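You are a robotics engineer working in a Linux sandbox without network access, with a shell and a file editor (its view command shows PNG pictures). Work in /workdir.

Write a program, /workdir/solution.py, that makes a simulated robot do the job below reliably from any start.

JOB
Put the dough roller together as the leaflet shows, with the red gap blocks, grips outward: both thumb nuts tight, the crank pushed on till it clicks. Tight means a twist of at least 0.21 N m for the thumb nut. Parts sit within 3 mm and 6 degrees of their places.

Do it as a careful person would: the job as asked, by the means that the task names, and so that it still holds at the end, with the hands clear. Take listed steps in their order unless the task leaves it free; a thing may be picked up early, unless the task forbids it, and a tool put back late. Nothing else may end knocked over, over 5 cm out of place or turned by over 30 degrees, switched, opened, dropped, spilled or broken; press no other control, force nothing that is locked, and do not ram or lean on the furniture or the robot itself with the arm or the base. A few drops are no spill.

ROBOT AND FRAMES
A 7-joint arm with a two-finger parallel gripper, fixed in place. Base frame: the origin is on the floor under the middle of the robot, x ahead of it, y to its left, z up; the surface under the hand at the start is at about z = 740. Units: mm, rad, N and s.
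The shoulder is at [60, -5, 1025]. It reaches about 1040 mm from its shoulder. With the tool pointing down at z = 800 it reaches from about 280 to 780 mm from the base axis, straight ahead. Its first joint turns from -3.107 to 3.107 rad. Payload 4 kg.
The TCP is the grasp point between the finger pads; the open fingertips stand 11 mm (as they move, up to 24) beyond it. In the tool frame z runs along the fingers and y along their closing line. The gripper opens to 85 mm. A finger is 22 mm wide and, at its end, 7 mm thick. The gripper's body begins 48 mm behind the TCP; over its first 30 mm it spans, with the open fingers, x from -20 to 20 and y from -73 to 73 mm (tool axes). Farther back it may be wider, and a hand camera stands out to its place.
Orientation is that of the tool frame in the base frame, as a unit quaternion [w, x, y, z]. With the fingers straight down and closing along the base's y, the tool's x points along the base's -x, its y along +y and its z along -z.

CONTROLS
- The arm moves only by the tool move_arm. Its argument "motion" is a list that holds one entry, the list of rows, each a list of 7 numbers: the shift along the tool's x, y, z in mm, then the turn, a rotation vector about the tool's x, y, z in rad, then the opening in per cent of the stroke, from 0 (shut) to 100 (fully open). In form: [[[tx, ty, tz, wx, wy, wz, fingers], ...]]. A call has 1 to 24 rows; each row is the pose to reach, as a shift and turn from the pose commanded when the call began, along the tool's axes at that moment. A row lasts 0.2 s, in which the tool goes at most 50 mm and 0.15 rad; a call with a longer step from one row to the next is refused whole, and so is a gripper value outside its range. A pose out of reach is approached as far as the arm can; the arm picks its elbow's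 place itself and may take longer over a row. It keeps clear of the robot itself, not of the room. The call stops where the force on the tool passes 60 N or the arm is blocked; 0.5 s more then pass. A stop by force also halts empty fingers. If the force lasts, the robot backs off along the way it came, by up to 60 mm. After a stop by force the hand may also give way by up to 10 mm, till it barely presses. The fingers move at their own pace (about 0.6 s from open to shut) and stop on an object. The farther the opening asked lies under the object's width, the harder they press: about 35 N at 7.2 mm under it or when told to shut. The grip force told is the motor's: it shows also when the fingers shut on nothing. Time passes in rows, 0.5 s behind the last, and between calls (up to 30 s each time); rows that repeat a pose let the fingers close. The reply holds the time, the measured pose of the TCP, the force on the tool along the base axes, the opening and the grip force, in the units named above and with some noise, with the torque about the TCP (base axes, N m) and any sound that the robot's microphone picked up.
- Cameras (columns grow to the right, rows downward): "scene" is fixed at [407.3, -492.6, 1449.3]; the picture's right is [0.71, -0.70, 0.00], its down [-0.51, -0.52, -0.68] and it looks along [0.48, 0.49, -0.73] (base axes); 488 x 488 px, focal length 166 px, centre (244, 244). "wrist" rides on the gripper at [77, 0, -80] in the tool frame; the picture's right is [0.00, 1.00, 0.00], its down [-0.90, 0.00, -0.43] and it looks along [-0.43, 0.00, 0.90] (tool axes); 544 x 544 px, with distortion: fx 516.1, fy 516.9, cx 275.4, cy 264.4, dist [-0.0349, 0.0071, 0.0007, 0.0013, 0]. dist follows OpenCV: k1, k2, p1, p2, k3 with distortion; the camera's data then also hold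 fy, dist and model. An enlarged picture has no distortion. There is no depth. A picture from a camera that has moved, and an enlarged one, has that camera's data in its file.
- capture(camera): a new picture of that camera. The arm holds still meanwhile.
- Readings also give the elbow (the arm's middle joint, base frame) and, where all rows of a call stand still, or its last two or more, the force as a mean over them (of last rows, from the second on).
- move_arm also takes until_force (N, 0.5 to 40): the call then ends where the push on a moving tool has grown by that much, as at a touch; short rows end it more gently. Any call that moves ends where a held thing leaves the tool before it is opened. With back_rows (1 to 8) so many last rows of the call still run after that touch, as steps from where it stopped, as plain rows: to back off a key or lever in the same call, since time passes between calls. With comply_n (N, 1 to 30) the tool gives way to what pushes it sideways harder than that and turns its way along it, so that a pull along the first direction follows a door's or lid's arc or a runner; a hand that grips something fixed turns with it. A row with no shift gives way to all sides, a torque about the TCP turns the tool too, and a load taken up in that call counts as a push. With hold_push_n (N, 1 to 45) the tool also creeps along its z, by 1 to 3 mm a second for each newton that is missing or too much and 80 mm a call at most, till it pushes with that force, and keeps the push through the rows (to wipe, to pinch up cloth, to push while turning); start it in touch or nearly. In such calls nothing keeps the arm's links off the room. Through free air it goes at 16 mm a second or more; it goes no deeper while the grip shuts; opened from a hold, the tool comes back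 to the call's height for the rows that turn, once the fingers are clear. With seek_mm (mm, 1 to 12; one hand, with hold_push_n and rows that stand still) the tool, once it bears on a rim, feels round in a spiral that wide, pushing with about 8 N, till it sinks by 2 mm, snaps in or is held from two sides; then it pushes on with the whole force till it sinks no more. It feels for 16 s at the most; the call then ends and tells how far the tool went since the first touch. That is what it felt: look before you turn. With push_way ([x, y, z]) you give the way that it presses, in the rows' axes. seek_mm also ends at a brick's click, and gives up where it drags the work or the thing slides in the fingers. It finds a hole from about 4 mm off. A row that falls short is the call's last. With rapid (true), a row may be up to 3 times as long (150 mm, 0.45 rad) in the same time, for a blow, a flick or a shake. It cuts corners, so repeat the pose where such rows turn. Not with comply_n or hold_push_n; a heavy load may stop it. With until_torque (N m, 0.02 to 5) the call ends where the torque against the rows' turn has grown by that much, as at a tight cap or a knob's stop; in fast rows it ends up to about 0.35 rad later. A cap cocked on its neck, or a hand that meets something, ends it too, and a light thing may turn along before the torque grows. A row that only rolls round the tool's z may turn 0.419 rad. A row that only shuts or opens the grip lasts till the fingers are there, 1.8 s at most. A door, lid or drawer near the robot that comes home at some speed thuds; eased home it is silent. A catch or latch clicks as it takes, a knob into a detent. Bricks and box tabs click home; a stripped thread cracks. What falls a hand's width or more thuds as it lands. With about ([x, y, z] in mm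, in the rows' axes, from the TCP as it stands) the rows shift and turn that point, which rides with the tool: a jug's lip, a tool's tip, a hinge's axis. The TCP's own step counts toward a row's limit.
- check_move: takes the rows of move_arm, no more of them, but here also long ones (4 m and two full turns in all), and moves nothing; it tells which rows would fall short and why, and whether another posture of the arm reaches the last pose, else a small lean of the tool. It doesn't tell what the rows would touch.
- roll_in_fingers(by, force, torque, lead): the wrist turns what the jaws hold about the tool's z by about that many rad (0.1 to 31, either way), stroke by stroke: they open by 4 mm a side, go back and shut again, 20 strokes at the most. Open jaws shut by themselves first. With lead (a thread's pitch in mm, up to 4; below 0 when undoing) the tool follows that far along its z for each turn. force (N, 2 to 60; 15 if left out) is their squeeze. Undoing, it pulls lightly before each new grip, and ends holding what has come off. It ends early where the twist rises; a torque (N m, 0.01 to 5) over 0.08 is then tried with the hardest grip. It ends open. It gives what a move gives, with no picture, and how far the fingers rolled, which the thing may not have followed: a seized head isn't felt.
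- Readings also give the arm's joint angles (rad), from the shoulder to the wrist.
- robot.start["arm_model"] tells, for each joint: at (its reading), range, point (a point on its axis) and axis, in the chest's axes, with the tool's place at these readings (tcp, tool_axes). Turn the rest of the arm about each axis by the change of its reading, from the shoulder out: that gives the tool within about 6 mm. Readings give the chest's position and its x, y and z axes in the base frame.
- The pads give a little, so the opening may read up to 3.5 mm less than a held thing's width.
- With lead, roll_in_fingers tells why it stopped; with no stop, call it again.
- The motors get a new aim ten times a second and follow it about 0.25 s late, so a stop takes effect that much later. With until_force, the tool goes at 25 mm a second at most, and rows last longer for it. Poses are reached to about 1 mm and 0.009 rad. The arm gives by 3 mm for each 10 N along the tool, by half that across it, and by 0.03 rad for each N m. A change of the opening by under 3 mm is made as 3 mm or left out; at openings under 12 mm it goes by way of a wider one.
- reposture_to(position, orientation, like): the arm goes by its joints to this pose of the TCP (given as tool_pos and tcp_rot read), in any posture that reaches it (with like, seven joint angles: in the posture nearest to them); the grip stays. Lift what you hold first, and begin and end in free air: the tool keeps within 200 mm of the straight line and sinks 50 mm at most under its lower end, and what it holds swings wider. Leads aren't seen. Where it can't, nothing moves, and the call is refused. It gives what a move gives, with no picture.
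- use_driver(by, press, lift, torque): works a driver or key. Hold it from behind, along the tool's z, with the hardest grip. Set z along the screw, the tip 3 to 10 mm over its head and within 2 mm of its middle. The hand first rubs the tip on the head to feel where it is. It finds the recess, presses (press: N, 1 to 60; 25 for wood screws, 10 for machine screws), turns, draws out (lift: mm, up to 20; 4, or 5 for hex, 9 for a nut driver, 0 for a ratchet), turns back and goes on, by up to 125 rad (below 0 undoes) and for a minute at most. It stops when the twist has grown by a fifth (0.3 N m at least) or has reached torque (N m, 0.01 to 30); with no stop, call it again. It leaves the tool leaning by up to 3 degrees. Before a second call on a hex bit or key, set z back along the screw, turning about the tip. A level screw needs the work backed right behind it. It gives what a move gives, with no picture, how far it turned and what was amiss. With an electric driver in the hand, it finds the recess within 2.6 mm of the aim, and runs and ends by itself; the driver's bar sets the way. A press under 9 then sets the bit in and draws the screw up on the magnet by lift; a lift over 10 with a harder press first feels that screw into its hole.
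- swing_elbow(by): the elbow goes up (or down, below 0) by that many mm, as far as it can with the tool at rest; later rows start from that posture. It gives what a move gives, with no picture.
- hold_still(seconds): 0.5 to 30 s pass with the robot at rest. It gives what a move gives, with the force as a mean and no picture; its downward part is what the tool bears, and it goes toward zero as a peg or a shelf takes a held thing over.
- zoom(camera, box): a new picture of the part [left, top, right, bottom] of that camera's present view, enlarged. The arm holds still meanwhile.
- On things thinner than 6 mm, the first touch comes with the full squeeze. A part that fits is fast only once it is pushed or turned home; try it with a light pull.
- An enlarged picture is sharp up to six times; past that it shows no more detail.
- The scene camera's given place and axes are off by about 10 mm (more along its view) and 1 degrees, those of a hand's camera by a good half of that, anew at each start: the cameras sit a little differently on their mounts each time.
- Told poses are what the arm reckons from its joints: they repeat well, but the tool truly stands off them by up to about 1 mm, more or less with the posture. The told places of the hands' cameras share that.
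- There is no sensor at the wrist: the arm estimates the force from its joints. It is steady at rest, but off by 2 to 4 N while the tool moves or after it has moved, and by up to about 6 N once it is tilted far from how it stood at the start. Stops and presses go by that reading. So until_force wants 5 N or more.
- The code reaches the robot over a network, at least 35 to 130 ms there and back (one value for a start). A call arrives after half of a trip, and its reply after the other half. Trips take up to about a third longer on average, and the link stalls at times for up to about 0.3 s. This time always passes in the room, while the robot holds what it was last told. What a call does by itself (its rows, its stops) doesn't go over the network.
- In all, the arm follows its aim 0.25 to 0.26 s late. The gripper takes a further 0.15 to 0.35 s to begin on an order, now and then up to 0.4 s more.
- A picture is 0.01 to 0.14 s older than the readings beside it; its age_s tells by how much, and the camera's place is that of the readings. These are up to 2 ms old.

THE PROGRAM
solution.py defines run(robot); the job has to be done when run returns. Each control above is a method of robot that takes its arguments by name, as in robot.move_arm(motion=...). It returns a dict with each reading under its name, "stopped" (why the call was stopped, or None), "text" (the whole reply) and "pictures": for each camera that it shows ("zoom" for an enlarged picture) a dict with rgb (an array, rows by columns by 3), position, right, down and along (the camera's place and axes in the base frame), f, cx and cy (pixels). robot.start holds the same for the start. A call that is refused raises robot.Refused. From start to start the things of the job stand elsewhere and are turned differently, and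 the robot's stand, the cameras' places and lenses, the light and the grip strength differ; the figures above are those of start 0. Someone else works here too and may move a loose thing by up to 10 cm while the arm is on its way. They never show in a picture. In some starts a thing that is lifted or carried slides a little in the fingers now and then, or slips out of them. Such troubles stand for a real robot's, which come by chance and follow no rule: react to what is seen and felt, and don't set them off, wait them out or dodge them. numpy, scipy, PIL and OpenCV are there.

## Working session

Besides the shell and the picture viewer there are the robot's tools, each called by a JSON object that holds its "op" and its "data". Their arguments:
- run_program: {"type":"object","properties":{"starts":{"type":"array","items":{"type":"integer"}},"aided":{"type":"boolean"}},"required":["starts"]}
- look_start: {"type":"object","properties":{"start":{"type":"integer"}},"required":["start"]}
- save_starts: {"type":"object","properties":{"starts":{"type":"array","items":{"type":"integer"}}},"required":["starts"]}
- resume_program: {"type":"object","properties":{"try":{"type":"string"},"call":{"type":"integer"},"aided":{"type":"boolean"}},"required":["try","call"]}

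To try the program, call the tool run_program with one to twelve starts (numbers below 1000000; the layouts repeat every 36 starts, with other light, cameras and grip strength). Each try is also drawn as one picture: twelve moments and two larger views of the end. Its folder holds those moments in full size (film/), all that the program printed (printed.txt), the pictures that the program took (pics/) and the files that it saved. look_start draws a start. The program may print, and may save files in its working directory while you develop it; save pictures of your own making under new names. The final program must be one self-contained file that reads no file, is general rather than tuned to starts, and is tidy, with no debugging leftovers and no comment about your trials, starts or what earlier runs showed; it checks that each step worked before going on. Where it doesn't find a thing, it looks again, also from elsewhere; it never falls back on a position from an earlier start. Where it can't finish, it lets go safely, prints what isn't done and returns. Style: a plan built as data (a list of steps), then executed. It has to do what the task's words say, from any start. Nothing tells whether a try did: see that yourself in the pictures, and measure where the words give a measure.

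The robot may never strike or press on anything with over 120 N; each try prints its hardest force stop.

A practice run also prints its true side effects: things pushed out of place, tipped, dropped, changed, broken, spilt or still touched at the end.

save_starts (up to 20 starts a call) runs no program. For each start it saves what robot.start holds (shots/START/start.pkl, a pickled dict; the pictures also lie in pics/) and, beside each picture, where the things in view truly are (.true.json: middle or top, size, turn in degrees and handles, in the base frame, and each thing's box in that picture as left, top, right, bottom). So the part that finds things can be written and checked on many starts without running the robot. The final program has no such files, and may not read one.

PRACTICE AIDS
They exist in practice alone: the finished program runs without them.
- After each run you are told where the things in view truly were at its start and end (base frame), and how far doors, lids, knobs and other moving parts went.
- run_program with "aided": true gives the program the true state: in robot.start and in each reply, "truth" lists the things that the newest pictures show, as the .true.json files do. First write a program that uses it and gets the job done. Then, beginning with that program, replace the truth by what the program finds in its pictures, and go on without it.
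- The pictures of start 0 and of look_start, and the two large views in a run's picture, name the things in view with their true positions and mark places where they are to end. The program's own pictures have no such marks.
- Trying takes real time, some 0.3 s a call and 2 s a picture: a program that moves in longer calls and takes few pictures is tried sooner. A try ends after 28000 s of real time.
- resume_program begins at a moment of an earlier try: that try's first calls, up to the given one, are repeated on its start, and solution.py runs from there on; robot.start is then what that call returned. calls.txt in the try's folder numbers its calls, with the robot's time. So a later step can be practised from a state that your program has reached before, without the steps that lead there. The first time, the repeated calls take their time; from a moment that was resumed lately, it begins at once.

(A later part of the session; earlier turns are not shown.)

```bash
cd /workdir && wc -l src/*.py && cat src/a_geom.py src/b_parts.py
```

```text
  232 src/a_geom.py
  113 src/b_parts.py
  224 src/c_edges.py
  142 src/d_search.py
  138 src/d_things.py
  158 src/e_arm.py
  121 src/f_bench.py
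  256 src/g_grasps.py
  166 src/h_scout.py
  348 src/i_work.py
   38 src/j_plan.py
 1936 total
import itertools
from collections import namedtuple
from functools import cached_property, lru_cache

import cv2
import numpy as np
from scipy.spatial.transform import Rotation

X, Y, Z = np.eye(3)


# ---------------------------------------------------------------- poses (4 x 4, mm)

def unit(v):
    v = np.asarray(v, float)
    return v / np.maximum(np.linalg.norm(v, axis=-1, keepdims=True), 1e-12)


def pose(rot=np.eye(3), at=(0, 0, 0)):
    T = np.eye(4)
    T[:3, :3], T[:3, 3] = rot, at
    return T


def shift(*v):
    return pose(at=np.ravel(v))


def turn(axis, degrees):
    return pose(Rotation.from_rotvec(unit(axis) * np.radians(degrees)).as_matrix())


def inv(T):
    return pose(T[:3, :3].T, -T[:3, :3].T @ T[:3, 3])


def apply(T, points):
    return np.asarray(points, float) @ T[:3, :3].T + T[:3, 3]


def rotvec(rot):
    return Rotation.from_matrix(rot[:3, :3]).as_rotvec()


def nudged(T, step):
    """T shifted by step[:3] and turned about its own origin by step[3:], in the outer axes."""
    return pose(Rotation.from_rotvec(step[3:]).as_matrix() @ T[:3, :3], T[:3, 3] + step[:3])


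def offset(A, B):
    """The step that nudges A onto B."""
    return np.r_[B[:3, 3] - A[:3, 3], rotvec(B[:3, :3] @ A[:3, :3].T)]


def gap(A, B):
    """Distance (mm) and angle (degrees) between two poses."""
    step = offset(A, B)
    return np.linalg.norm(step[:3]), np.degrees(np.linalg.norm(step[3:]))


def angle(a, b):
    return np.degrees(np.arccos(np.clip((unit(a) * unit(b)).sum(-1), -1, 1)))


def swing(a, b):
    """The least turn that takes direction a to direction b."""
    axis = np.cross(a, b)
    if np.linalg.norm(axis) < 1e-9:
        axis = np.cross(a, X if abs(a[0]) < 0.9 else Y)
    return turn(axis, angle(a, b))


def heading(v):
    return np.degrees(np.arctan2(v[..., 1], v[..., 0]))


# ---------------------------------------------------------------- shapes from convex solids

# edges: rows of start, end and the normals of the two faces; rods: rows of start, end, radius
Solid = namedtuple("Solid", "planes corners edges rods")
AXES = {"x": np.array([Y, Z, X]), "y": np.array([Z, X, Y]), "z": np.eye(3)}


def prism(outline, axis, lo, hi):
    """A convex outline (anticlockwise, in the two axes that follow `axis`) drawn from lo to hi."""
    u, v, w = AXES[axis]
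    ring = np.array([a * u + b * v for a, b in outline])
    ahead = np.roll(ring, -1, 0)
    normals = unit(np.cross(ahead - ring, w))
    edges = []
    for i, (a, b, n) in enumerate(zip(ring, ahead, normals)):
        edges += [(a + lo * w, b + lo * w, n, -w), (a + hi * w, b + hi * w, n, w),
                  (a + lo * w, a + hi * w, n, normals[i - 1])]
    planes = np.vstack([np.c_[normals, (normals * ring).sum(1)], [*w, hi], [*-w, -lo]])
    return Solid(planes, np.vstack([ring + lo * w, ring + hi * w]), edges, [])


def hull(points):
    points = np.array(points, np.float32)
    return cv2.convexHull(points)[:, 0].astype(float)


def box(x0, x1, y0, y1, z0, z1):
    (x0, x1), (y0, y1) = sorted((x0, x1)), sorted((y0, y1))
    return prism([(x0, y0), (x1, y0), (x1, y1), (x0, y1)], "z", z0, z1)


def circle(axis, centre, radius, level, n1, n2, count=48):
    """Edges round `axis`; n1 and n2 are the faces' normals as (radial, axial)."""
    u, v, w = AXES[axis]
    middle = centre[0] * u + centre[1] * v + level * w
    count = int(np.clip(radius * 3, 16, count))
    half = np.pi / count
    edges = []
    for a in np.arange(count) * 2 * half:
        out = np.cos(a) * u + np.sin(a) * v
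        side = np.cross(w, out) * radius * half
        at = middle + radius * out
        edges.append((at - side, at + side, n1[0] * out + n1[1] * w, n2[0] * out + n2[1] * w))
    return edges


def rod(axis, centre, radius, lo, hi, bevel=(0, 0), bore=0):
    """A cylinder with bevelled ends; a bore shows as a circle on both of them."""
    u, v, w = AXES[axis]
    middle = centre[0] * u + centre[1] * v
    a = np.arange(12) * np.pi / 6
    out = np.outer(np.cos(a), u) + np.outer(np.sin(a), v)
    planes = [np.c_[out, out @ middle + radius * np.cos(np.pi / 12)], [*w, hi], [*-w, -lo]]
    edges, corners = [], []
    for level, sign, cut in ((lo, -1, bevel[0]), (hi, 1, bevel[1])):
        corners += [middle + out * radius + (level - sign * cut) * w, middle + out * (radius - cut) + level * w]
        slope = unit([1, sign]) if cut else (1, 0)
        edges += circle(axis, centre, radius - cut, level, slope, (0, sign))
        if cut:
            edges += circle(axis, centre, radius, level - sign * cut, (1, 0), slope)
            normals = unit(out + sign * w)
            planes.append(np.c_[normals, (normals * corners[-1]).sum(1) - 0.04 * radius])
        if bore:
            edges += circle(axis, centre, bore, level, (0, sign), (0, sign))
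    limb = (middle + (lo + bevel[0]) * w, middle + (hi - bevel[1]) * w, radius)
    return Solid(np.vstack(planes), np.vstack(corners), edges, [limb])


class Shape:
    """A union of convex solids, with points along its edges every `spacing` mm."""

    def __init__(self, spacing, *solids):
        self.solids = solids
        self.planes = np.vstack([s.planes for s in solids])
        self.first_plane = np.cumsum([0] + [len(s.planes) for s in solids[:-1]])
        self.corners = np.vstack([s.corners for s in solids])
        self.low, self.high = self.corners.min(0), self.corners.max(0)
        self.middle = (self.low + self.high) / 2
        self.radius = np.linalg.norm(self.corners - self.middle, axis=1).max()

        def along(a, b):
            count = max(1, int(np.linalg.norm(b - a) / spacing + 0.377))
            return [(a + (b - a) * (k + 0.5) / count, unit(b - a)) for k in range(count)]

        marks = np.array([(p, t, n1, n2) for s in solids for a, b, n1, n2 in s.edges for p, t in along(a, b)])
        point, _, n1, n2 = marks.transpose(1, 0, 2)
        keep = self.distance(point) > -0.1
        for top, side in ((n1, n2), (n2, n1)):
            beyond = point + 0.5 * unit(side - top * (side * top).sum(1, keepdims=True))
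            flush = (self.distance(beyond - 0.2 * top) < 0) & (self.distance(beyond + 0.2 * top) > 0)
            keep &= ~flush | ((top * side).sum(1) > 0.99)
        self.marks = marks[keep]
        self.limbs = np.array([(*p, *t, r) for s in solids for a, b, r in s.rods for p, t in along(a, b)]).reshape(-1, 7)
        centre, axis, radius = self.limbs[:, :3], self.limbs[:, 3:6], self.limbs[:, 6:]
        u, v = np.roll(axis, 1, 1) * radius, np.roll(axis, 2, 1) * radius
        flanks = [centre + np.cos(a) * u + np.sin(a) * v for a in np.arange(8) * np.pi / 4]
        self.skin = np.vstack([self.corners, self.marks[:, 0], *flanks])

    def distance(self, points):
        """A lower bound of each point's distance from the shape; below 0 inside."""
        heights = points @ self.planes[:, :3].T - self.planes[:, 3]
        return np.maximum.reduceat(heights, self.first_plane, axis=1).min(1)

    def hides(self, eye, points, grow):
        """Which points the shape, grown by `grow` mm, hides from the eye."""
        room = self.planes[:, 3] + grow - self.planes[:, :3] @ eye
        rate = (points - eye) @ self.planes[:, :3].T
        rate[np.abs(rate) < 1e-9] = 1e-9
        reach = room / rate
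        enter = np.maximum.reduceat(np.where(rate < 0, reach, 0), self.first_plane, axis=1)
        leave = np.minimum.reduceat(np.where(rate > 0, reach, 1), self.first_plane, axis=1)
        return (np.maximum(enter, 0) < np.minimum(leave, 1)).any(1)

    @cached_property
    def core(self):
        """A few points spread through the shape's inside."""
        points = np.random.default_rng(0).uniform(self.low, self.high, (900, 3))
        return points[self.distance(points) < 0][:32]

    def outline(self, eye, coarse=False):
        """Edge points that show from the eye, their tangents, and which of them bound the shape."""
        point, tangent, n1, n2 = self.marks.transpose(1, 0, 2)
        sight = unit(eye - point)
        f1, f2 = (n1 * sight).sum(1), (n2 * sight).sum(1)
        bounds = np.minimum(f1, f2) <= 0
        show = np.maximum(f1, f2) > 0.03
        points, tangents, bounding = [point[show]], [tangent[show]], [bounds[show]]
        centre, axis, radius = self.limbs[:, :3], self.limbs[:, 3:6], self.limbs[:, 6:]
        out = eye - centre
        out -= axis * (out * axis).sum(1, keepdims=True)
        ratio = radius / np.maximum(np.linalg.norm(out, axis=1, keepdims=True), 1.01 * radius)
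        for sign in (-1, 1):
            points.append(centre + radius * (ratio * unit(out) + sign * np.sqrt(1 - ratio ** 2) * np.cross(axis, unit(out))))
            tangents.append(axis)
            bounding.append(np.ones(len(axis), bool))
        every = sum(map(len, points)) // 110 + 1 if coarse else 1
        points, tangents, bounding = (np.concatenate(a)[::every] for a in (points, tangents, bounding))
        free = ~self.hides(eye, points, -0.15)
        return points[free], tangents[free], bounding[free]


def clearance(a, Ta, b, Tb, far=15):
    """About how far two shapes are apart, up to `far` mm; below 0 where they overlap."""
    if np.linalg.norm(apply(Ta, a.middle) - apply(Tb, b.middle)) > a.radius + b.radius + far:
        return far
    least = far
    for shape, other, T in ((a, b, inv(Ta) @ Tb), (b, a, inv(Tb) @ Ta)):
        points = apply(T, other.skin)
        points = points[((points > shape.low - least) & (points < shape.high + least)).all(1)]
        if len(points):
            least = min(least, shape.distance(points).min())
    return least


def lowest(shape, T):
    return apply(T, shape.corners)[:, 2].min()


# ---------------------------------------------------------------- the parts and the hand
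# The frame's axes: x along the rollers toward the crank, y from the sockets to the back, z up.

SLOT_Y, CHEEK_X, CHEEK_TOP, STUD_TOP, STUD_Y = 17.6, 75.0, 122.0, 146.0, 20.0
SOCKET_X, SOCKET_Y, SOCKET_TOP = 40.0, -35.5, 32.2
STEEL_Z, BLOCK_Z, WOOD_Z = 60.0, 66.1, 100.0
TABLE, BOARD = 740.0, 750.0
SIDES = (1, -1)


def frame_shape():
    solids = [box(-94.8, 94.8, -67.4, 67.4, 0.5, 11.7)]
    for side in SIDES:
        lo, hi = sorted((side * (CHEEK_X - 5.6), side * (CHEEK_X + 5.6)))
        outlines = [[(-40, 11.7), (40, 11.7), (31.6, 54), (-31.6, 54)]]
        post = [(6.7, 54), (31.6, 54), (31.6, 118.7), (29, CHEEK_TOP), (9.3, CHEEK_TOP), (6.7, 117.5)]
        outlines += [post, [(-y, z) for y, z in post[::-1]]]
        solids += [prism([(SLOT_Y + y, z) for y, z in outline], "x", lo, hi) for outline in outlines]
        solids.append(rod("z", (side * CHEEK_X, SLOT_Y - side * STUD_Y), 4, CHEEK_TOP, STUD_TOP, (0, 1)))
        solids.append(rod("z", (side * SOCKET_X, SOCKET_Y), 8.9, 11.7, SOCKET_TOP, bore=5.9))
    return Shape(3, *solids)


def roller_shape(*more):
    return Shape(3, rod("x", (0, 0), 18, -62, 62, (1, 1)), rod("x", (0, 0), 9, -68.2, 68.2, (2.8, 2.8)),
                 rod("x", (0, 0), 6, -83, 83, (1, 1)), *more)


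def block_shape(height):
    return Shape(1.5, box(-13.2, 0, -6, 6, 0, height), box(0, 3.4, -9.9, 9.9, 0.3, height),
                 box(3.4, 16, -7, 7, height - 16.9, height), box(-16, -13.2, -8.8, 8.8, 3.3, height - 5.8))


def bridge_shape():
    solids = [rod("x", (0, 7), 6.9, -63, 63)]
    for side in SIDES:
        solids += [box(side * 63.1, side * 87, -32, 32, 0, 7.8), box(side * 69, side * 81, -6, 6, -15.5, 0),
                   rod("z", (side * CHEEK_X, -side * STUD_Y), 5, 7.7, 7.8, bore=5)]
    return Shape(3, *solids)


def feed_shape():
    solids = [box(-57.8, 57.8, -26.9, 26.9, 58.2, 63)]
    for side in SIDES:
        solids += [box(side * 53.2, side * 57.8, -26.9, 26.9, 63, 77.9), rod("z", (side * SOCKET_X, 0), 4, 0, 58.2, (1.5, 0))]
    return Shape(3, *solids)


def leaflet_shape():
    """A sheet that leans back from its foot at y = 0, with the space of its stand behind it."""
    wedge = prism([(0, 0), (193, 0), (153, 263), (150, 265), (0, 5)], "x", -210, 210)
    up, out = np.array([0, 0.5, 0.866]), np.array([0, -0.866, 0.5])
    lines = [((-210, s), (210, s)) for s in (0, 95, 182.5, 269.5, 300)]
    lines += [((x, 0), (x, 300)) for x in (-210, 210)] + [((x, 95), (x, 269.5)) for x in (-101, 0, 101)]
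    edges = [(x0 * X + s0 * up + 5 * Z, x1 * X + s1 * up + 5 * Z, out, -out) for (x0, s0), (x1, s1) in lines]
    return Shape(6, wedge._replace(edges=edges))


FRAME = frame_shape()
STEEL = roller_shape(rod("x", (0, 0), 5, 83, 103, (0, 1.5)))
WOOD = roller_shape()
SPLINE = Shape(1.5, STEEL.solids[-1])
RED, BLUE = block_shape(27.9), block_shape(25.5)
BRIDGE = bridge_shape()
NUT = Shape(1.5, rod("z", (0, 0), 14.75, 5, 15, bore=4), rod("z", (0, 0), 8, 0, 5, bore=4))
FEED = feed_shape()
CRANK = Shape(2, rod("x", (0, 0), 11, -22, 0, bore=7), box(-6.4, 0, 0, 42.8, -5.9, 5.9), rod("x", (37, 0), 10.7, 0, 45, (3.3, 2.2)))
LEAFLET = leaflet_shape()
BOARD_SHAPE = Shape(5, box(-115, 115, -140, 140, 0, 10))
CRADLES = Shape(3, *(rod("z", (side * 40, 84), 13, 10, 30) for side in SIDES),
                *(box(x - 5.5, x + 5.5, y - 3, y + 3, 10, 22) for x in (-45, 25) for y in (-113, -75, -38, 0)))
STEEL_CRADLE = (-10, -94, 28)

STROKE = 85.0
DOWN = turn(Y, 180)


def fingertip(opening):
    """How far the fingertips stand beyond the TCP: they swing on links."""
    return np.sqrt(57.15 ** 2 - (opening / 2 - 5.1) ** 2) - 32.9


def pads(opening):
    half, tip = opening / 2, fingertip(opening)
    outline = [(tip - 37.4, -11), (tip - 3, -11), (tip, -8), (tip, 8), (tip - 3, 11), (tip - 37.4, 11)]
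    return [prism(outline, "y", *sorted((side * half, side * (half + 6.6)))) for side in SIDES]


def pad_shape(opening):
    return Shape(1.5, *pads(opening))


@lru_cache(None)
def fingers_shape(opening):
    half, tip = opening / 2, fingertip(opening)
    knuckle = np.array([55.3, -63.8]) + np.array([6.8, -23.8]) * opening / STROKE
    links = [(half + 1, tip - 38), (half + 14, tip - 38), (half + 32, tip - 46), knuckle + (7, 4), knuckle + (7, -7),
             (30, -95), (5, -80)]
    solids = pads(opening) + [box(-20, 20, -25, 25, -80, -48)]
    for side in SIDES:
        solids.append(box(-7.5, 7.5, side * (half + 6.6), side * (half + 13.4), tip - 38, tip - 4))
        solids.append(prism(hull([(side * y, z) for y, z in links]), "x", -19.5, 19.5))
    return Shape(4, *solids)


def fingers(opening):
    return fingers_shape(round(float(np.clip(opening, 0, STROKE)) * 2) / 2)


WRIST = Shape(12, rod("z", (0, 0), 41, -140, -72), rod("z", (0, 0), 48, -360, -140), box(-62, -30, -22, 22, -122, -60),
              box(30, 103, -19, 19, -125, -66), box(30, 92, -47, 47, -170, -135))
```

```bash
cd /workdir && cat src/c_edges.py src/d_search.py
```

```text
# ---------------------------------------------------------------- fitting shapes to pictures

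def told_pose(picture):
    u, _, vt = np.linalg.svd(np.c_[picture["right"], picture["down"], picture["along"]])
    return pose(u @ vt, picture["position"])


class Camera:
    """What is learnt of the hand camera: its error on the mount, and the table's tones in its pictures."""

    def __init__(self, picture, tool):
        self.mount, self.table = np.eye(4), np.zeros(3, np.float32)
        self.on_tool = inv(tool) @ told_pose(picture)
        self.f, self.centre, self.size = picture["f"], np.array([picture["cx"], picture["cy"]]), len(picture["rgb"])

    def window(self, tool, point, radius):
        """The square of the picture that holds a ball round the point."""
        local = apply(inv(tool @ self.on_tool @ self.mount), point)
        half = min(self.f * radius / max(local[2], 1), self.size / 2)
        middle = np.clip(self.f * local[:2] / max(local[2], 1) + self.centre, half, self.size - half)
        return np.clip([*(middle - half), *(middle + half)], 0, self.size).tolist()


class View:
    """An undistorted picture of the hand camera."""

    def __init__(self, picture, camera, tool, opening):
        self.rgb = np.asarray(picture["rgb"])
        self.size = self.rgb.shape[0]
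        self.f, self.centre = picture["f"], np.array([picture["cx"], picture["cy"]]) - 0.5
        self.told = told_pose(picture)
        self.mount, self.table, self.tool, self.opening = camera.mount, camera.table, tool, opening
        self.hand, self.tints = [(fingers(opening), tool)], {}
        log = np.log(cv2.GaussianBlur(self.rgb.astype(np.float32), (0, 0), 0.8) + 12)
        r, g, b = log.transpose(2, 0, 1)
        self.tones = np.dstack([(r + g + b) / 3, 1.5 * (r - g), 1.2 * (g - b)])

    @property
    def camera(self):
        return self.told @ self.mount

    @property
    def eye(self):
        return self.camera[:3, 3]

    def pixels(self, points):
        local = apply(inv(self.camera), points)
        return self.f * local[..., :2] / np.maximum(local[..., 2:], 1) + self.centre

    def ray(self, pixels):
        flat = (np.asarray(pixels, float) - self.centre) / self.f
        return unit(np.concatenate([flat, np.ones_like(flat[..., :1])], -1) @ self.camera[:3, :3].T)

    def on_level(self, pixels, z):
        ray = self.ray(pixels)
        return self.eye + ray * ((z - self.eye[2]) / np.minimum(ray[..., 2:], -0.05))

    def scale(self, point):
        """Pixels per mm at a point."""
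        return self.f / max(apply(inv(self.camera), point)[2], 20)

    def inside(self, pixels, margin=3):
        return ((pixels > margin) & (pixels < self.size - 1 - margin)).all(-1)

    def hidden(self, points, others=()):
        out = np.zeros(len(points), bool)
        for things, grow in ((self.hand, 1.5), (others, 0.3)):
            for shape, T in things:
                back = inv(T)
                out |= shape.hides(apply(back, self.eye), apply(back, points), grow)
        return out

    def shows(self, shape, T, others):
        """Whether a fair part of the shape would be seen at this pose."""
        points = apply(T, shape.core)
        return (self.inside(self.pixels(points)) & ~self.hidden(points, others)).mean() > 0.25

    def silhouette(self, shape, T):
        mask = np.zeros((self.size, self.size), np.uint8)
        for solid in shape.solids:
            corners = np.clip(self.pixels(apply(T, solid.corners)), -5000, 5000)
            cv2.fillConvexPoly(mask, cv2.convexHull(np.round(corners * 4).astype(np.int32)), 1, shift=2)
        return mask > 0

    def covered(self, others=()):
        """The pixels that the hand and these things take up (of a board, its rim), and the picture's rim."""
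        mask = np.ones((self.size, self.size), np.uint8)
        mask[1:-1, 1:-1] = 0
        for shape, T in [*self.hand, *others]:
            area = self.silhouette(shape, T).astype(np.uint8)
            mask |= area - cv2.erode(area, np.ones((7, 7), np.uint8)) if shape is BOARD_SHAPE else area
        return cv2.dilate(mask, np.ones((7, 7), np.uint8)) > 0

    def hues(self):
        """Brightness, red over green and green over blue, each against the table's."""
        return (self.tones - self.table).transpose(2, 0, 1)

    def tinted(self, tint):
        if tint not in self.tints:
            self.tints[tint] = tint(self)
        return self.tints[tint]

    @cached_property
    def edges(self):
        return edge_map(self)


class Match:
    """A shape's edge points in one view, each paired with the likeliest picture edge within `reach` mm."""

    def __init__(self, view, shape, T, others, reach, own=False):
        points, tangents, bounding = shape.outline(apply(inv(T), view.eye))
        world, tangents = apply(T, points), tangents @ T[:3, :3].T
        pixels = view.pixels(world)
        along = view.pixels(world + 0.1 * tangents) - pixels
        self.scale = view.scale(apply(T, shape.middle))
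        use = view.inside(pixels) & (np.linalg.norm(along, axis=1) > 0.025 * self.scale)
        use &= own | ~view.hidden(world, others)
        self.view, self.points, self.bounding = view, points[use], bounding[use]
        self.pixels, along = pixels[use], unit(along[use])
        self.normal = np.c_[-along[:, 1], along[:, 0]]
        self.found = self.strength = self.miss = np.zeros(0)
        if use.any():
            self.pair(along, max(reach * self.scale, 2.5))

    def pair(self, along, reach):
        steps = np.arange(-int(reach) - 2, int(reach) + 3)
        line = self.pixels[:, None] + steps[:, None] * self.normal[:, None]
        profile = sum(cv2.remap(self.view.tones, (line + k * along[:, None]).astype(np.float32), None,
                                cv2.INTER_LINEAR, borderMode=cv2.BORDER_REPLICATE) for k in (-2, -1, 0, 1, 2)) / 5
        slope = np.linalg.norm(profile[:, 2:] - profile[:, :-2], axis=2) / 2
        before, here, after = slope[:, :-2], slope[:, 1:-1], slope[:, 2:]
        steps = steps[2:-2]
        peak = (here >= before) & (here > after)
        merit = peak * here / (here + 0.04) * np.exp(-0.5 * (steps / (0.6 * reach)) ** 2)
        rows, best = np.arange(len(merit)), merit.argmax(1)
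        a, b, c = before[rows, best], here[rows, best], after[rows, best]
        self.miss = steps[best] + np.clip(0.5 * (a - c) / np.minimum(a - 2 * b + c, -1e-6), -0.5, 0.5)
        self.strength = peak[rows, best] * b ** 2 / (b ** 2 + 0.025 ** 2)
        self.found = (self.pixels * self.normal).sum(1) + self.miss

    def linearised(self, T):
        """Residuals in mm, and their slopes by a nudge of the shape and of the camera's mount."""
        view, camera = self.view, self.view.camera
        world = apply(T, self.points)
        local = apply(inv(camera), world)
        depth = np.maximum(local[:, 2:], 1)
        flat = local[:, :2] / depth
        residual = ((view.f * flat + view.centre) * self.normal).sum(1) - self.found
        by_local = np.c_[self.normal, -(self.normal * flat).sum(1)] * view.f / depth / self.scale
        by_world = by_local @ camera[:3, :3].T
        return (residual / self.scale, np.c_[by_world, np.cross(world - T[:3, 3], by_world)],
                -np.c_[by_local, np.cross(local, by_local)])

    def weights(self, residual, width):
        width = max(width, 0.7 / self.scale)
        return self.strength * np.where(self.bounding, 1, 0.5) / (1 + (residual / width) ** 2) ** 2


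def agreement(views, shape, T, others=()):
    """The share of the shape's visible edges that the pictures bear out."""
    hit = total = 0
    for view in views:
        m = Match(view, shape, T, others, 1.2)
        weight = np.where(m.bounding, 1, 0.35)
        hit += (weight * m.strength * np.exp(-0.5 * (m.miss / max(0.45 * m.scale, 0.9)) ** 2)).sum()
        total += weight.sum()
    return hit / max(total + 5, 0.15 * len(shape.marks))


def fit(views, shape, T, others=(), reaches=(5, 3, 2, 1.2, 0.8), prior=None):
    """The pose near T at which the shape's edges meet those of the pictures.

    `prior` is a pose and a 6 x 6 stiffness that holds the fit to it."""
    for reach in reaches:
        matches = [m for m in (Match(v, shape, T, others, reach) for v in views) if len(m.points)]
        for width in (0.8 * reach, 0.5 * reach, 0.3 * reach):
            H = np.diag([0.05] * 3 + [0.05 * shape.radius ** 2] * 3)
            g = np.zeros(6)
            for m in matches:
                residual, J, _ = m.linearised(T)
                w = m.weights(residual, width)
                H, g = H + (J.T * w) @ J, g + J.T @ (w * residual)
            if prior is not None:
                H, g = H + prior[1], g + prior[1] @ offset(prior[0], T)
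            T = nudged(T, -np.linalg.solve(H, g))
    return T


def near(T, mm, degrees, axes=np.eye(4)):
    """A prior that holds a pose about that closely, along and about each of the axes."""
    spread = np.r_[np.broadcast_to(mm, 3), np.radians(np.broadcast_to(degrees, 3))]
    both = np.kron(np.eye(2), axes[:3, :3])
    return T, both @ np.diag(4 / spread ** 2) @ both.T


def level_prior(T, mm, degrees):
    """A prior that holds only a pose's height and lean."""
    return near(T, (1e3, 1e3, mm), (degrees, degrees, 1e3))


def calibrate(mount, pad_views, views=(), shape=None, T=np.eye(4), reaches=(9, 8, 6, 5, 4, 3, 2, 1.2, 0.8, 0.6)):
    """Corrects `mount` in place, by the pads in some views and by a level thing in others; gives that thing's pose."""
    held, stiffness = level_prior(T, 1.5, 0.15)
    loose = np.diag([0.03] * 3 + [0.1 / 0.002 ** 2] * 3)
    for reach in reaches:
        matches = [(Match(v, shape, T, (), reach), None) for v in views]
        matches += [(Match(v, pad_shape(v.opening), v.tool, (), min(reach, 2), own=True), v.tool) for v in pad_views]
        for width in (0.8 * reach, 0.5 * reach, 0.3 * reach):
            H, g = np.diag([0.05] * 3 + [500] * 3 + [0] * 6), np.zeros(12)
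            H[:6, :6] += stiffness
            H[6:, 6:] += loose
            g[:6], g[6:] = stiffness @ offset(held, T), loose @ offset(np.eye(4), mount)
            for m, fixed in matches:
                if len(m.points):
                    residual, by_pose, by_mount = m.linearised(T if fixed is None else fixed)
                    J, w = np.c_[by_pose * (fixed is None), by_mount], m.weights(residual, width)
                    H, g = H + (J.T * w) @ J, g + J.T @ (w * residual)
            step = -np.linalg.solve(H, g)
            T = nudged(T, step[:6])
            mount[:] = mount @ nudged(np.eye(4), step[6:])
    return T


# ---------------------------------------------------------------- searching pictures for a shape

BINS = 8


def edge_map(view):
    """Thin edges of a picture, and the direction of their normals in bins."""
    dx, dy = (cv2.Sobel(view.tones, cv2.CV_32F, *order, scale=0.125) for order in ((1, 0), (0, 1)))
    xx, yy, xy = (cv2.GaussianBlur((a * b).sum(2), (0, 0), 0.7) for a, b in ((dx, dx), (dy, dy), (dx, dy)))
    way = 0.5 * np.arctan2(2 * xy, xx - yy)
    slope = np.sqrt((xx + yy + np.hypot(xx - yy, 2 * xy)) / 2)
    gx, gy = (100 * 16 * slope * f(way) for f in (np.cos, np.sin))
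    edges = cv2.Canny(gx.astype(np.int16), gy.astype(np.int16), 16 * 2.2, 16 * 4.0, L2gradient=True) > 0
    return edges, way * BINS / np.pi


class Evidence:
    """What one view says for a shape's edge (by direction) or its inside at each pixel."""

    def __init__(self, view, tint, free, tolerance):
        self.view = view
        edges, way = view.edges
        maps = []
        for k in range(BINS):
            alike = edges & free & (np.abs((way - k + BINS / 2) % BINS - BINS / 2) < 1)
            near = np.exp(-0.5 * (cv2.distanceTransform((~alike).astype(np.uint8), cv2.DIST_L2, 3) / tolerance) ** 2)
            maps.append(near - 0.7 * cv2.blur(near, (int(12 * tolerance),) * 2))
        maps.append(view.tinted(tint) if tint else np.zeros_like(maps[0]))
        self.maps = (np.array(maps) * free).astype(np.float32).ravel()
        self.free = free.ravel()

    def tally(self, shape, T, shifts):
        """Sums of evidence and counts of seen points, for edges and inside, with the shape shifted from T."""
        view = self.view
        points, tangents, bounding = shape.outline(apply(inv(T), view.eye), coarse=True)
        back = inv(view.camera)
        world = apply(T, points)
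        along = view.pixels(world + tangents @ T[:3, :3].T) - view.pixels(world)
        layer = np.r_[np.round(np.arctan2(along[:, 0], -along[:, 1]) * BINS / np.pi).astype(int) % BINS,
                      np.full(len(shape.core), BINS)]
        local = apply(back @ T, np.vstack([points, shape.core])).astype(np.float32)
        moves = (shifts @ back[:3, :3].T).astype(np.float32)
        zoom = np.float32(view.f) / np.maximum(local[:, 2] + moves[:, 2:], np.float32(20))
        column, row = (np.clip((local[:, k] + moves[:, k:k + 1]) * zoom + np.float32(view.centre[k] + 0.5), 0, view.size - 1)
                       .astype(np.int32) for k in (0, 1))
        index = row * view.size + column
        weights = np.zeros((len(local), 2), np.float32)
        weights[:len(points), 0] = np.where(bounding, 1, 0.4) / max(np.where(bounding, 1, 0.4).sum(), 1)
        weights[len(points):, 1] = 1 / len(shape.core)
        return np.array([self.maps[index + layer * view.size ** 2] @ weights, self.free[index] @ weights])


def resting(shape, up, level, yaw, place):
    """The shape with its direction `up` upward, its lowest point on that level and its middle over the place."""
    T = turn(Z, yaw) @ swing(np.asarray(up, float), Z)
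    middle = apply(T, shape.middle)
    return shift(place[0] - middle[0], place[1] - middle[1], level - lowest(shape, T)) @ T


def overlaps(shape, T, others):
    """Whether a good part of the shape would lie inside another thing."""
    return any((other.distance(apply(inv(U) @ T, shape.core)) < 0).mean() > 0.3 for other, U in others)


def search(views, kind, rests, place, span, others, masks, keep):
    """The likeliest poses of a kind of thing within `span` mm of a place, outside the outlines of `masks`."""
    shape = kind.shape
    step = float(np.clip(shape.radius / 20, 1.8, 7))
    ticks = np.arange(-int(span / step), int(span / step) + 1) * step
    shifts = np.array([(x, y, 0) for x in ticks for y in ticks])
    turns = np.linspace(0, kind.period, int(np.radians(kind.period) * shape.radius / (2.4 * step)) + 1, endpoint=False)
    views = [v for v in views if v.inside(v.pixels(place), -0.7 * (span + shape.radius) * v.scale(place))]
    evidence = [Evidence(v, kind.tint, ~v.covered(masks), max(0.8 * step * v.scale(place), 1.5)) for v in views]
    found = []
    for (up, level), yaw in itertools.product(rests, turns if evidence else ()):
        T = resting(shape, up, level, yaw, place)
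        sums, seen = sum(e.tally(shape, T, shifts) for e in evidence)
        score = (sums / (seen + 0.35)) @ (1, 0.5)
        found.append((score.max(), shift(shifts[score.argmax()]) @ T))
    best = []
    for _, T in sorted(found, key=lambda entry: -entry[0]):
        new = all(np.abs(apply(T, shape.corners) - apply(U, shape.corners)).max() > 4 * step for U in best)
        if new and not overlaps(shape, T, others):
            best.append(T)
            if len(best) == keep:
                break
    return best


def search_in_hand(view, kind, held):
    """The likeliest poses of a held thing that may have slid and turned between the pads."""
    ticks = np.arange(-18, 18.1, 1.5)
    shifts = np.array([(x, 0, z) for x in ticks for z in ticks]) @ view.tool[:3, :3].T
    pinched = view.tool @ shift(0, 0, fingertip(view.opening) - 8)
    evidence = Evidence(view, kind.tint, ~view.covered(), 1.2 * view.scale(pinched[:3, 3]))
    found = []
    for degrees in range(-36, 37, 3):
        T = pinched @ turn(Y, degrees) @ inv(pinched) @ view.tool @ held
        sums, seen = evidence.tally(kind.shape, T, shifts)
        score = (sums / (seen + 0.2)) @ (1, 0.5)
        found.append((score.max(), shift(shifts[score.argmax()]) @ T))
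    return [T for _, T in sorted(found, key=lambda entry: -entry[0])[:8]]


def find_pads(views):
    """Shifts the camera on its mount till the pads lie where these views show them."""
    ticks = np.arange(-20, 21.0)
    shifts = np.array(list(itertools.product(ticks, ticks, ticks[::2])))
    score = 0
    for view in views:
        evidence, shape = Evidence(view, None, np.ones((view.size, view.size), bool), 4), pad_shape(view.opening)
        parts = np.array_split(shifts @ view.camera[:3, :3].T, 8)
        score += np.concatenate([evidence.tally(shape, view.tool, part)[0, :, 0] for part in parts])
    mount = views[0].mount
    mount[:] = mount @ shift(-shifts[score.argmax()])
    calibrate(mount, views, reaches=(2, 1.2, 0.8, 0.6))


def merit(views, kind, T, others):
    """How well the pictures bear out the thing at this pose: by its edges, less its share of the wrong colour."""
    edges = agreement(views, kind.shape, T, others)
    if kind.tint is None:
        return edges
    points, right, seen = apply(T, kind.shape.core), 0, 0
    for view in views:
        pixels = view.pixels(points)
        column, row = pixels[view.inside(pixels) & ~view.hidden(points, others)].round().astype(int).T
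        right, seen = right + view.tinted(kind.tint)[row, column].sum(), seen + len(row)
    return edges * min(0.3 + right / (seen + 0.1), 1)


def locate(views, kind, rests, place, span, others=(), masks=None, keep=5):
    """The best fitting pose of a kind of thing near a place, and its merit."""
    finds = []
    for T in search(views, kind, rests, place, span, others, others if masks is None else masks, keep):
        showing = [v for v in views if v.inside(v.pixels(apply(T, kind.shape.corners))).any()]
        wide = np.clip(kind.shape.radius / 8, 3, 12)
        T = fit(showing, kind.shape, T, others, (wide, 0.6 * wide, 2, 1.2, 0.8), level_prior(T, 6, 8))
        finds.append((merit(showing, kind, T, others), T))
    return best_of(finds)
```

```bash
cd /workdir && cat src/d_things.py src/e_arm.py
```

```text
# ---------------------------------------------------------------- kinds of things, and finding them

def ramp(value, none, full):
    return np.clip((value - none) / (full - none), 0, 1)


def green(view):
    _, warm, yellow = view.hues()
    return ramp(warm, -0.38, -0.55) * ramp(yellow, -0.55, -0.42)


def red(view):
    return ramp(view.hues()[1], 0.35, 0.6)


def blue(view):
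    return ramp(view.hues()[2], -0.5, -0.65)


def brass(view):
    light, _, yellow = view.hues()
    return np.maximum(ramp(yellow, 0.3, 0.5), 0.6 * ramp(light, 0.42, 0.5))


def beech(view):
    _, warm, yellow = view.hues()
    return ramp(warm + yellow, 0.13, 0.24) * ramp(warm, 0.45, 0.35) * ramp(yellow, 0.4, 0.3)


def grey(view):
    _, warm, yellow = view.hues()
    return ramp(yellow, -0.08, -0.2) * ramp(yellow, -0.6, -0.45) * ramp(warm, -0.5, -0.38) * ramp(warm, 0, -0.1)


def busy(view, width=2):
    return cv2.dilate(view.edges[0].astype(np.float32), np.ones((width, width), np.uint8))


def wooden(view):
    _, warm, yellow = view.hues()
    return (np.abs(warm) < 0.15) & (np.abs(yellow) < 0.12)


def paper(view):
    return ramp(view.hues()[2], -0.06, -0.14)


def tipped(rolls, pitches=(0,)):
    """A thing's directions that point up when it is rolled and pitched by these angles."""
    return [(turn(Y, pitch) @ turn(X, roll))[2, :3] for roll in rolls for pitch in pitches]


def lying(ups, levels=(TABLE, BOARD)):
    return list(itertools.product(ups, levels))


# sign: what marks likely places; tint: its colour, if that is steady; period: the turn after which it looks the same;
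# rests: the usual ways it lies, as (its direction that points up, the level of its lowest point);
# askew: the directions that may point up where it has fallen on other things; sure: a merit that ends a search
Kind = namedtuple("Kind", "name shape sign tint period rests askew sure", defaults=[(), 0.46])
BLOCK_UPS = [Z, Y, -Y, -Z, X, -X, unit([1, 0, 1.2]), unit([-1, 0, 1.2])]
ROLLER_ASKEW, FLAT_ASKEW = tipped([0], range(-50, 51, 10)), tipped(range(0, 181, 12), range(-24, 25, 12))
KINDS = {kind.name: kind for kind in (
    Kind("leaflet", LEAFLET, green, paper, 360, lying([Z], [TABLE]), sure=0.62),
    Kind("frame", FRAME, green, green, 360, lying([Z], [TABLE])),
    Kind("bridge", BRIDGE, green, green, 360, lying(tipped([0, 29, 75, 180])), FLAT_ASKEW),
    Kind("board", BOARD_SHAPE, busy, None, 180, lying([Z], [TABLE]), sure=0.58),
    Kind("cradles", CRADLES, None, None, 360, []),
    Kind("wooden roller", WOOD, beech, beech, 180, lying([Z]), ROLLER_ASKEW),
    Kind("steel roller", STEEL, grey, grey, 360, lying([Z]), ROLLER_ASKEW, 0.4),
    Kind("red block", RED, red, red, 360, lying(BLOCK_UPS), [X, -X, *tipped(range(0, 360, 30), range(-60, 61, 30))]),
    Kind("blue block", BLUE, blue, blue, 360, lying([Z, Y, -Y])),
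    Kind("thumb nut", NUT, brass, brass, 360, lying(tipped([0, 45, 90, 180])), tipped(range(0, 181, 20))),
    Kind("crank", CRANK, grey, grey, 360, lying([Z, -Z]), tipped(range(0, 360, 20), range(-40, 41, 20))),
    Kind("feed table", FEED, busy, None, 360, lying(tipped([0, *range(42, 123, 10), 180])), FLAT_ASKEW, 0.52))}
CELL = 8
GRID = np.stack(np.meshgrid(np.arange(150, 1100, CELL), np.arange(-750, 750, CELL), [0], indexing="ij"), -1)[:, :, 0]


def from_above(views, sign, levels, others=()):
    """The views' mean of a sign over the grid's cells, at each of the levels."""
    amount, looks = 0, 0.3
    for view in views:
        free = (~view.covered(others)).astype(np.float32)
        pixels = np.vstack([view.pixels(GRID + level * Z) for level in levels]).astype(np.float32)
        amount += cv2.remap(cv2.blur(sign(view).astype(np.float32) * free, (5, 5)), pixels, None, cv2.INTER_LINEAR)
        looks += cv2.remap(free, pixels, None, cv2.INTER_LINEAR)
    return (amount / looks).reshape(len(levels), *GRID.shape[:2])


def table_top(views):
    """The grid's cells that lie well inside the table's rim."""
    wood = cv2.erode((from_above(views, wooden, [TABLE])[0] > 0.5).astype(np.uint8), np.ones((3, 3), np.uint8))
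    cv2.fillConvexPoly(wood, cv2.convexHull(cv2.findNonZero(wood)), 1)
    return cv2.erode(wood, np.ones((5, 5), np.uint8)) > 0


def likely_places(views, kind, levels, others, top, count):
    """Places over the table where the views show most of the kind's sign, the likeliest first."""
    shape = kind.shape
    layers = from_above(views, lambda v: kind.sign(v) * busy(v, 9), levels, others)
    amount = np.array([cv2.GaussianBlur(layer * (top | (shape is LEAFLET)), (0, 0), 0.4 * shape.radius / CELL) for layer in layers])
    places = []
    while len(places) < count and amount.max() > 0.005:
        layer, *cell = np.unravel_index(amount.argmax(), amount.shape)
        places.append(GRID[tuple(cell)] + levels[layer] * Z)
        amount[:, np.linalg.norm((GRID - places[-1])[..., :2], axis=2) < max(0.8 * shape.radius, 25)] = 0
    return places


def best_of(finds, enough=1):
    """The (merit, pose) of most merit, or the first with enough."""
    best = (0, None)
    for found in finds:
        best = found if found[0] > best[0] else best
        if best[0] > enough:
            break
    return best


def find(views, kind, others, top):
    """The best fitting pose of a kind of thing that lies as usual anywhere in the views, and its merit."""
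    span = max(0.65 * kind.shape.radius, 20)
    places = likely_places(views, kind, [TABLE + 10 + kind.shape.high[2] / 3], others, top, 8)
    return best_of((locate(views, kind, kind.rests, place, span, others, keep=3) for place in places), kind.sure)


def find_askew(views, kind, others, masks, top):
    """The same for a thing that may lie on others, at any height and slant."""
    shape, finds = kind.shape, []
    rises = [resting(shape, up, 0, 0, (0, 0))[2] @ np.r_[shape.middle, 1] for up in kind.askew]
    for place in likely_places(views, kind, np.arange(TABLE + 10, TABLE + 160, 8), masks, top, 2):
        levels = place[2] + np.linspace(-1, 0.5, 4) * np.clip(shape.radius / 3, 8, 20)
        rests = [(up, level - rise) for up, rise in zip(kind.askew, rises) for level in levels if level - rise > TABLE - 8]
        finds.append(locate(views, kind, rests, place, max(0.6 * shape.radius, 16), others, masks, keep=10))
    return best_of(finds)


# ---------------------------------------------------------------- the arm

SHOULDER, UPPER_ARM, FOREARM, HAND_LENGTH = np.array([60, 0, 1025]), 421, 314.3, 309.5
ARM_LENGTH, WRIST_BEND = 731, 114


class Trouble(Exception):
    """A step could not be done this time."""


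def wrist_centre(tool):
    return tool[..., :3, 3] - HAND_LENGTH * tool[..., :3, 2] - SHOULDER


def reach_left(tool):
    """How much farther (mm) the arm could stretch or fold with the tool at this pose."""
    stretch = np.linalg.norm(wrist_centre(tool), axis=-1)
    return np.minimum(ARM_LENGTH - stretch, stretch - 290)


def forearm(tool):
    """The elbow, taken to stand straight up, and the wrist."""
    centre = wrist_centre(tool)
    stretch, out = np.linalg.norm(centre, axis=-1, keepdims=True), unit(centre)
    along = np.clip((stretch ** 2 + UPPER_ARM ** 2 - FOREARM ** 2) / (2 * stretch), -UPPER_ARM, UPPER_ARM)
    return SHOULDER + along * out + np.sqrt(UPPER_ARM ** 2 - along ** 2) * unit(Z - out[..., 2:] * out), SHOULDER + centre


def reachable(tool, spare=0):
    elbow, wrist = forearm(tool)
    return (reach_left(tool) > spare) & (angle(wrist - elbow, tool[..., :3, 2]) < WRIST_BEND)


def lean_of(tool):
    return angle(tool[..., :3, 2], -Z)


def roll_of(tool):
    """About the last joint's angle (degrees) with the elbow up: 0 has the camera on the far side."""
    x, z = tool[..., :3, 0], tool[..., :3, 2]
    upright = x + (z - Z) * x[..., 2:] / np.maximum(1 - z[..., 2:], 1e-6)
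    return (heading(upright) - heading(wrist_centre(tool)) + 180) % 360 - 180


def tool_at(at, pointing, roll):
    tool = shift(at) @ swing(-Z, pointing)
    way = heading(np.asarray(at) - HAND_LENGTH * unit(pointing) - SHOULDER)
    return tool @ turn(Z, way + roll + 180) @ DOWN


def within_reach(tool, spare=6):
    """The pose drawn toward the shoulder, level, till the arm reaches it."""
    centre = wrist_centre(tool)
    excess = np.linalg.norm(centre[:2]) - np.sqrt(max((ARM_LENGTH - spare) ** 2 - centre[2] ** 2, 0))
    return shift(-max(excess, 0) * unit(centre * (1, 1, 0))) @ tool


def between(A, B, mm, degrees):
    """Poses from A (left out) to B in even steps of at most that size."""
    distance, turned = gap(A, B)
    count = max(1, int(np.ceil(max(distance / mm, turned / degrees))))
    return [nudged(A, offset(A, B) * k / count) for k in range(1, count + 1)]


def dense(path, mm, degrees):
    return [T for A, B in zip(path, path[1:]) for T in between(A, B, mm, degrees)]


def sweep(start, start_roll, goal):
    """Poses some 25 mm or 10 degrees apart from start to goal, on which the last joint keeps off its ends."""
    roll = roll_of(goal)
    if abs(roll) > 165 and roll * start_roll < 0:
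        roll -= 360 * np.sign(roll)
    a, b = start[:3, 3], goal[:3, 3]
    count = int(max(abs(roll - start_roll) / 10, np.linalg.norm((b - a)[:2]) / 25, angle(start[:3, 2], goal[:3, 2]) / 10)) + 1
    return [tool_at(a + s * (b - a), (1 - s) * start[:3, 2] + s * goal[:3, 2], start_roll + s * (roll - start_roll))
            for s in np.linspace(0, 1, count + 1)]


def thinned(path, mm=1.5, degrees=1.5):
    """The path without the poses that lie on the line between those that are kept."""
    A, B = path[0], path[-1]
    whole, scale = offset(A, B), np.repeat([1 / mm, np.degrees(1) / degrees], 3)
    steps = np.array([offset(A, T) for T in path]) * scale
    shares = np.clip(steps @ (whole * scale) / max((whole * scale) @ (whole * scale), 1e-9), 0, 1)
    misses = np.linalg.norm(steps - np.outer(shares, whole * scale), axis=1)
    k = int(misses.argmax()) if misses.max() > 1 else len(path) // 2
    if len(path) < 3 or misses.max() <= 1 and gap(A, B)[1] < 90:
        return [A, B]
    return thinned(path[:k + 1], mm, degrees)[:-1] + thinned(path[k:], mm, degrees)


class Arm:
    """The robot's controls in terms of tool poses in the base frame. `aim` is the pose that rows count from."""

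    def __init__(self, robot):
        self.robot, self.asked, self.heard, self.bumps = robot, STROKE, [], []
        self.take(robot.start)

    def take(self, reply, aim=None):
        w, x, y, z = reply["tcp_rot"]
        self.tool = pose(Rotation.from_quat([x, y, z, w]).as_matrix(), reply["tool_pos"])
        self.opening, self.force = reply["gripper_width"], np.array(reply["wrist_force"])
        self.aim = self.tool if aim is None or reply["stopped"] or "commanded pose" in reply["text"] else aim
        self.heard += [line for line in reply["text"].splitlines() if line.startswith("heard")]
        self.reply = reply
        return reply

    @property
    def roll(self):
        roll = roll_of(self.tool)
        return roll + 360 * round((np.degrees(self.reply["joint angles"][6]) - roll) / 360)

    def rows(self, poses):
        rows, last = [], np.zeros(3)
        for T in poses:
            step = inv(self.aim) @ T
            short = rotvec(step)
            last = min(short, short - 2 * np.pi * unit(short), key=lambda w: np.linalg.norm(w - last))
            rows.append([*map(float, step[:3, 3]), *map(float, last), 100 * self.asked / STROKE])
        return [rows]

    def reaches(self, poses):
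        paths = (thinned([self.aim, *poses], size, size)[1:] for size in (1.5, 4, 8, 16, 32, 64))
        try:
            reply = self.robot.check_move(motion=self.rows(next(path for path in paths if len(path) <= 24)))
        except self.robot.Refused:
            return False
        return "fall short" not in reply["text"]

    def follow(self, poses, mm=45, degrees=8, **options):
        """Moves through the poses; tells whether the arm was stopped on the way."""
        steps = dense([self.aim, *poses], mm, degrees)
        for part in np.array_split(steps, -(-len(steps) // 20)):
            steps = dense([self.aim, part[0]], 48, 8.4) + list(part[1:])
            if self.take(self.robot.move_arm(motion=self.rows(steps), **options), part[-1])["stopped"]:
                return True
            if gap(self.tool, part[-1])[0] > 12:
                return True
        return False

    def go(self, *poses, mm=45):
        """Moves through free air. After a bump it notes the place and goes back a little the way it came."""
        path = [self.aim, *dense([self.aim, *poses], 15, 3)]
        if self.follow(poses, mm):
            why = (self.reply["stopped"] or "the arm fell short").split(";")[0]
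            if "held thing" not in why:
                self.bumps.append(self.tool)
                at = int(np.argmin([sum(gap(T, self.tool)) for T in path]))
                self.follow(path[max(at - 5, 0):max(at, 1)][::-1], 15)
            raise Trouble(why)
        self.aim = self.tool

    def grip(self, opening):
        self.asked = float(np.clip(opening, 0, STROKE))
        self.take(self.robot.move_arm(motion=self.rows([self.aim] * 2)), self.aim)
```

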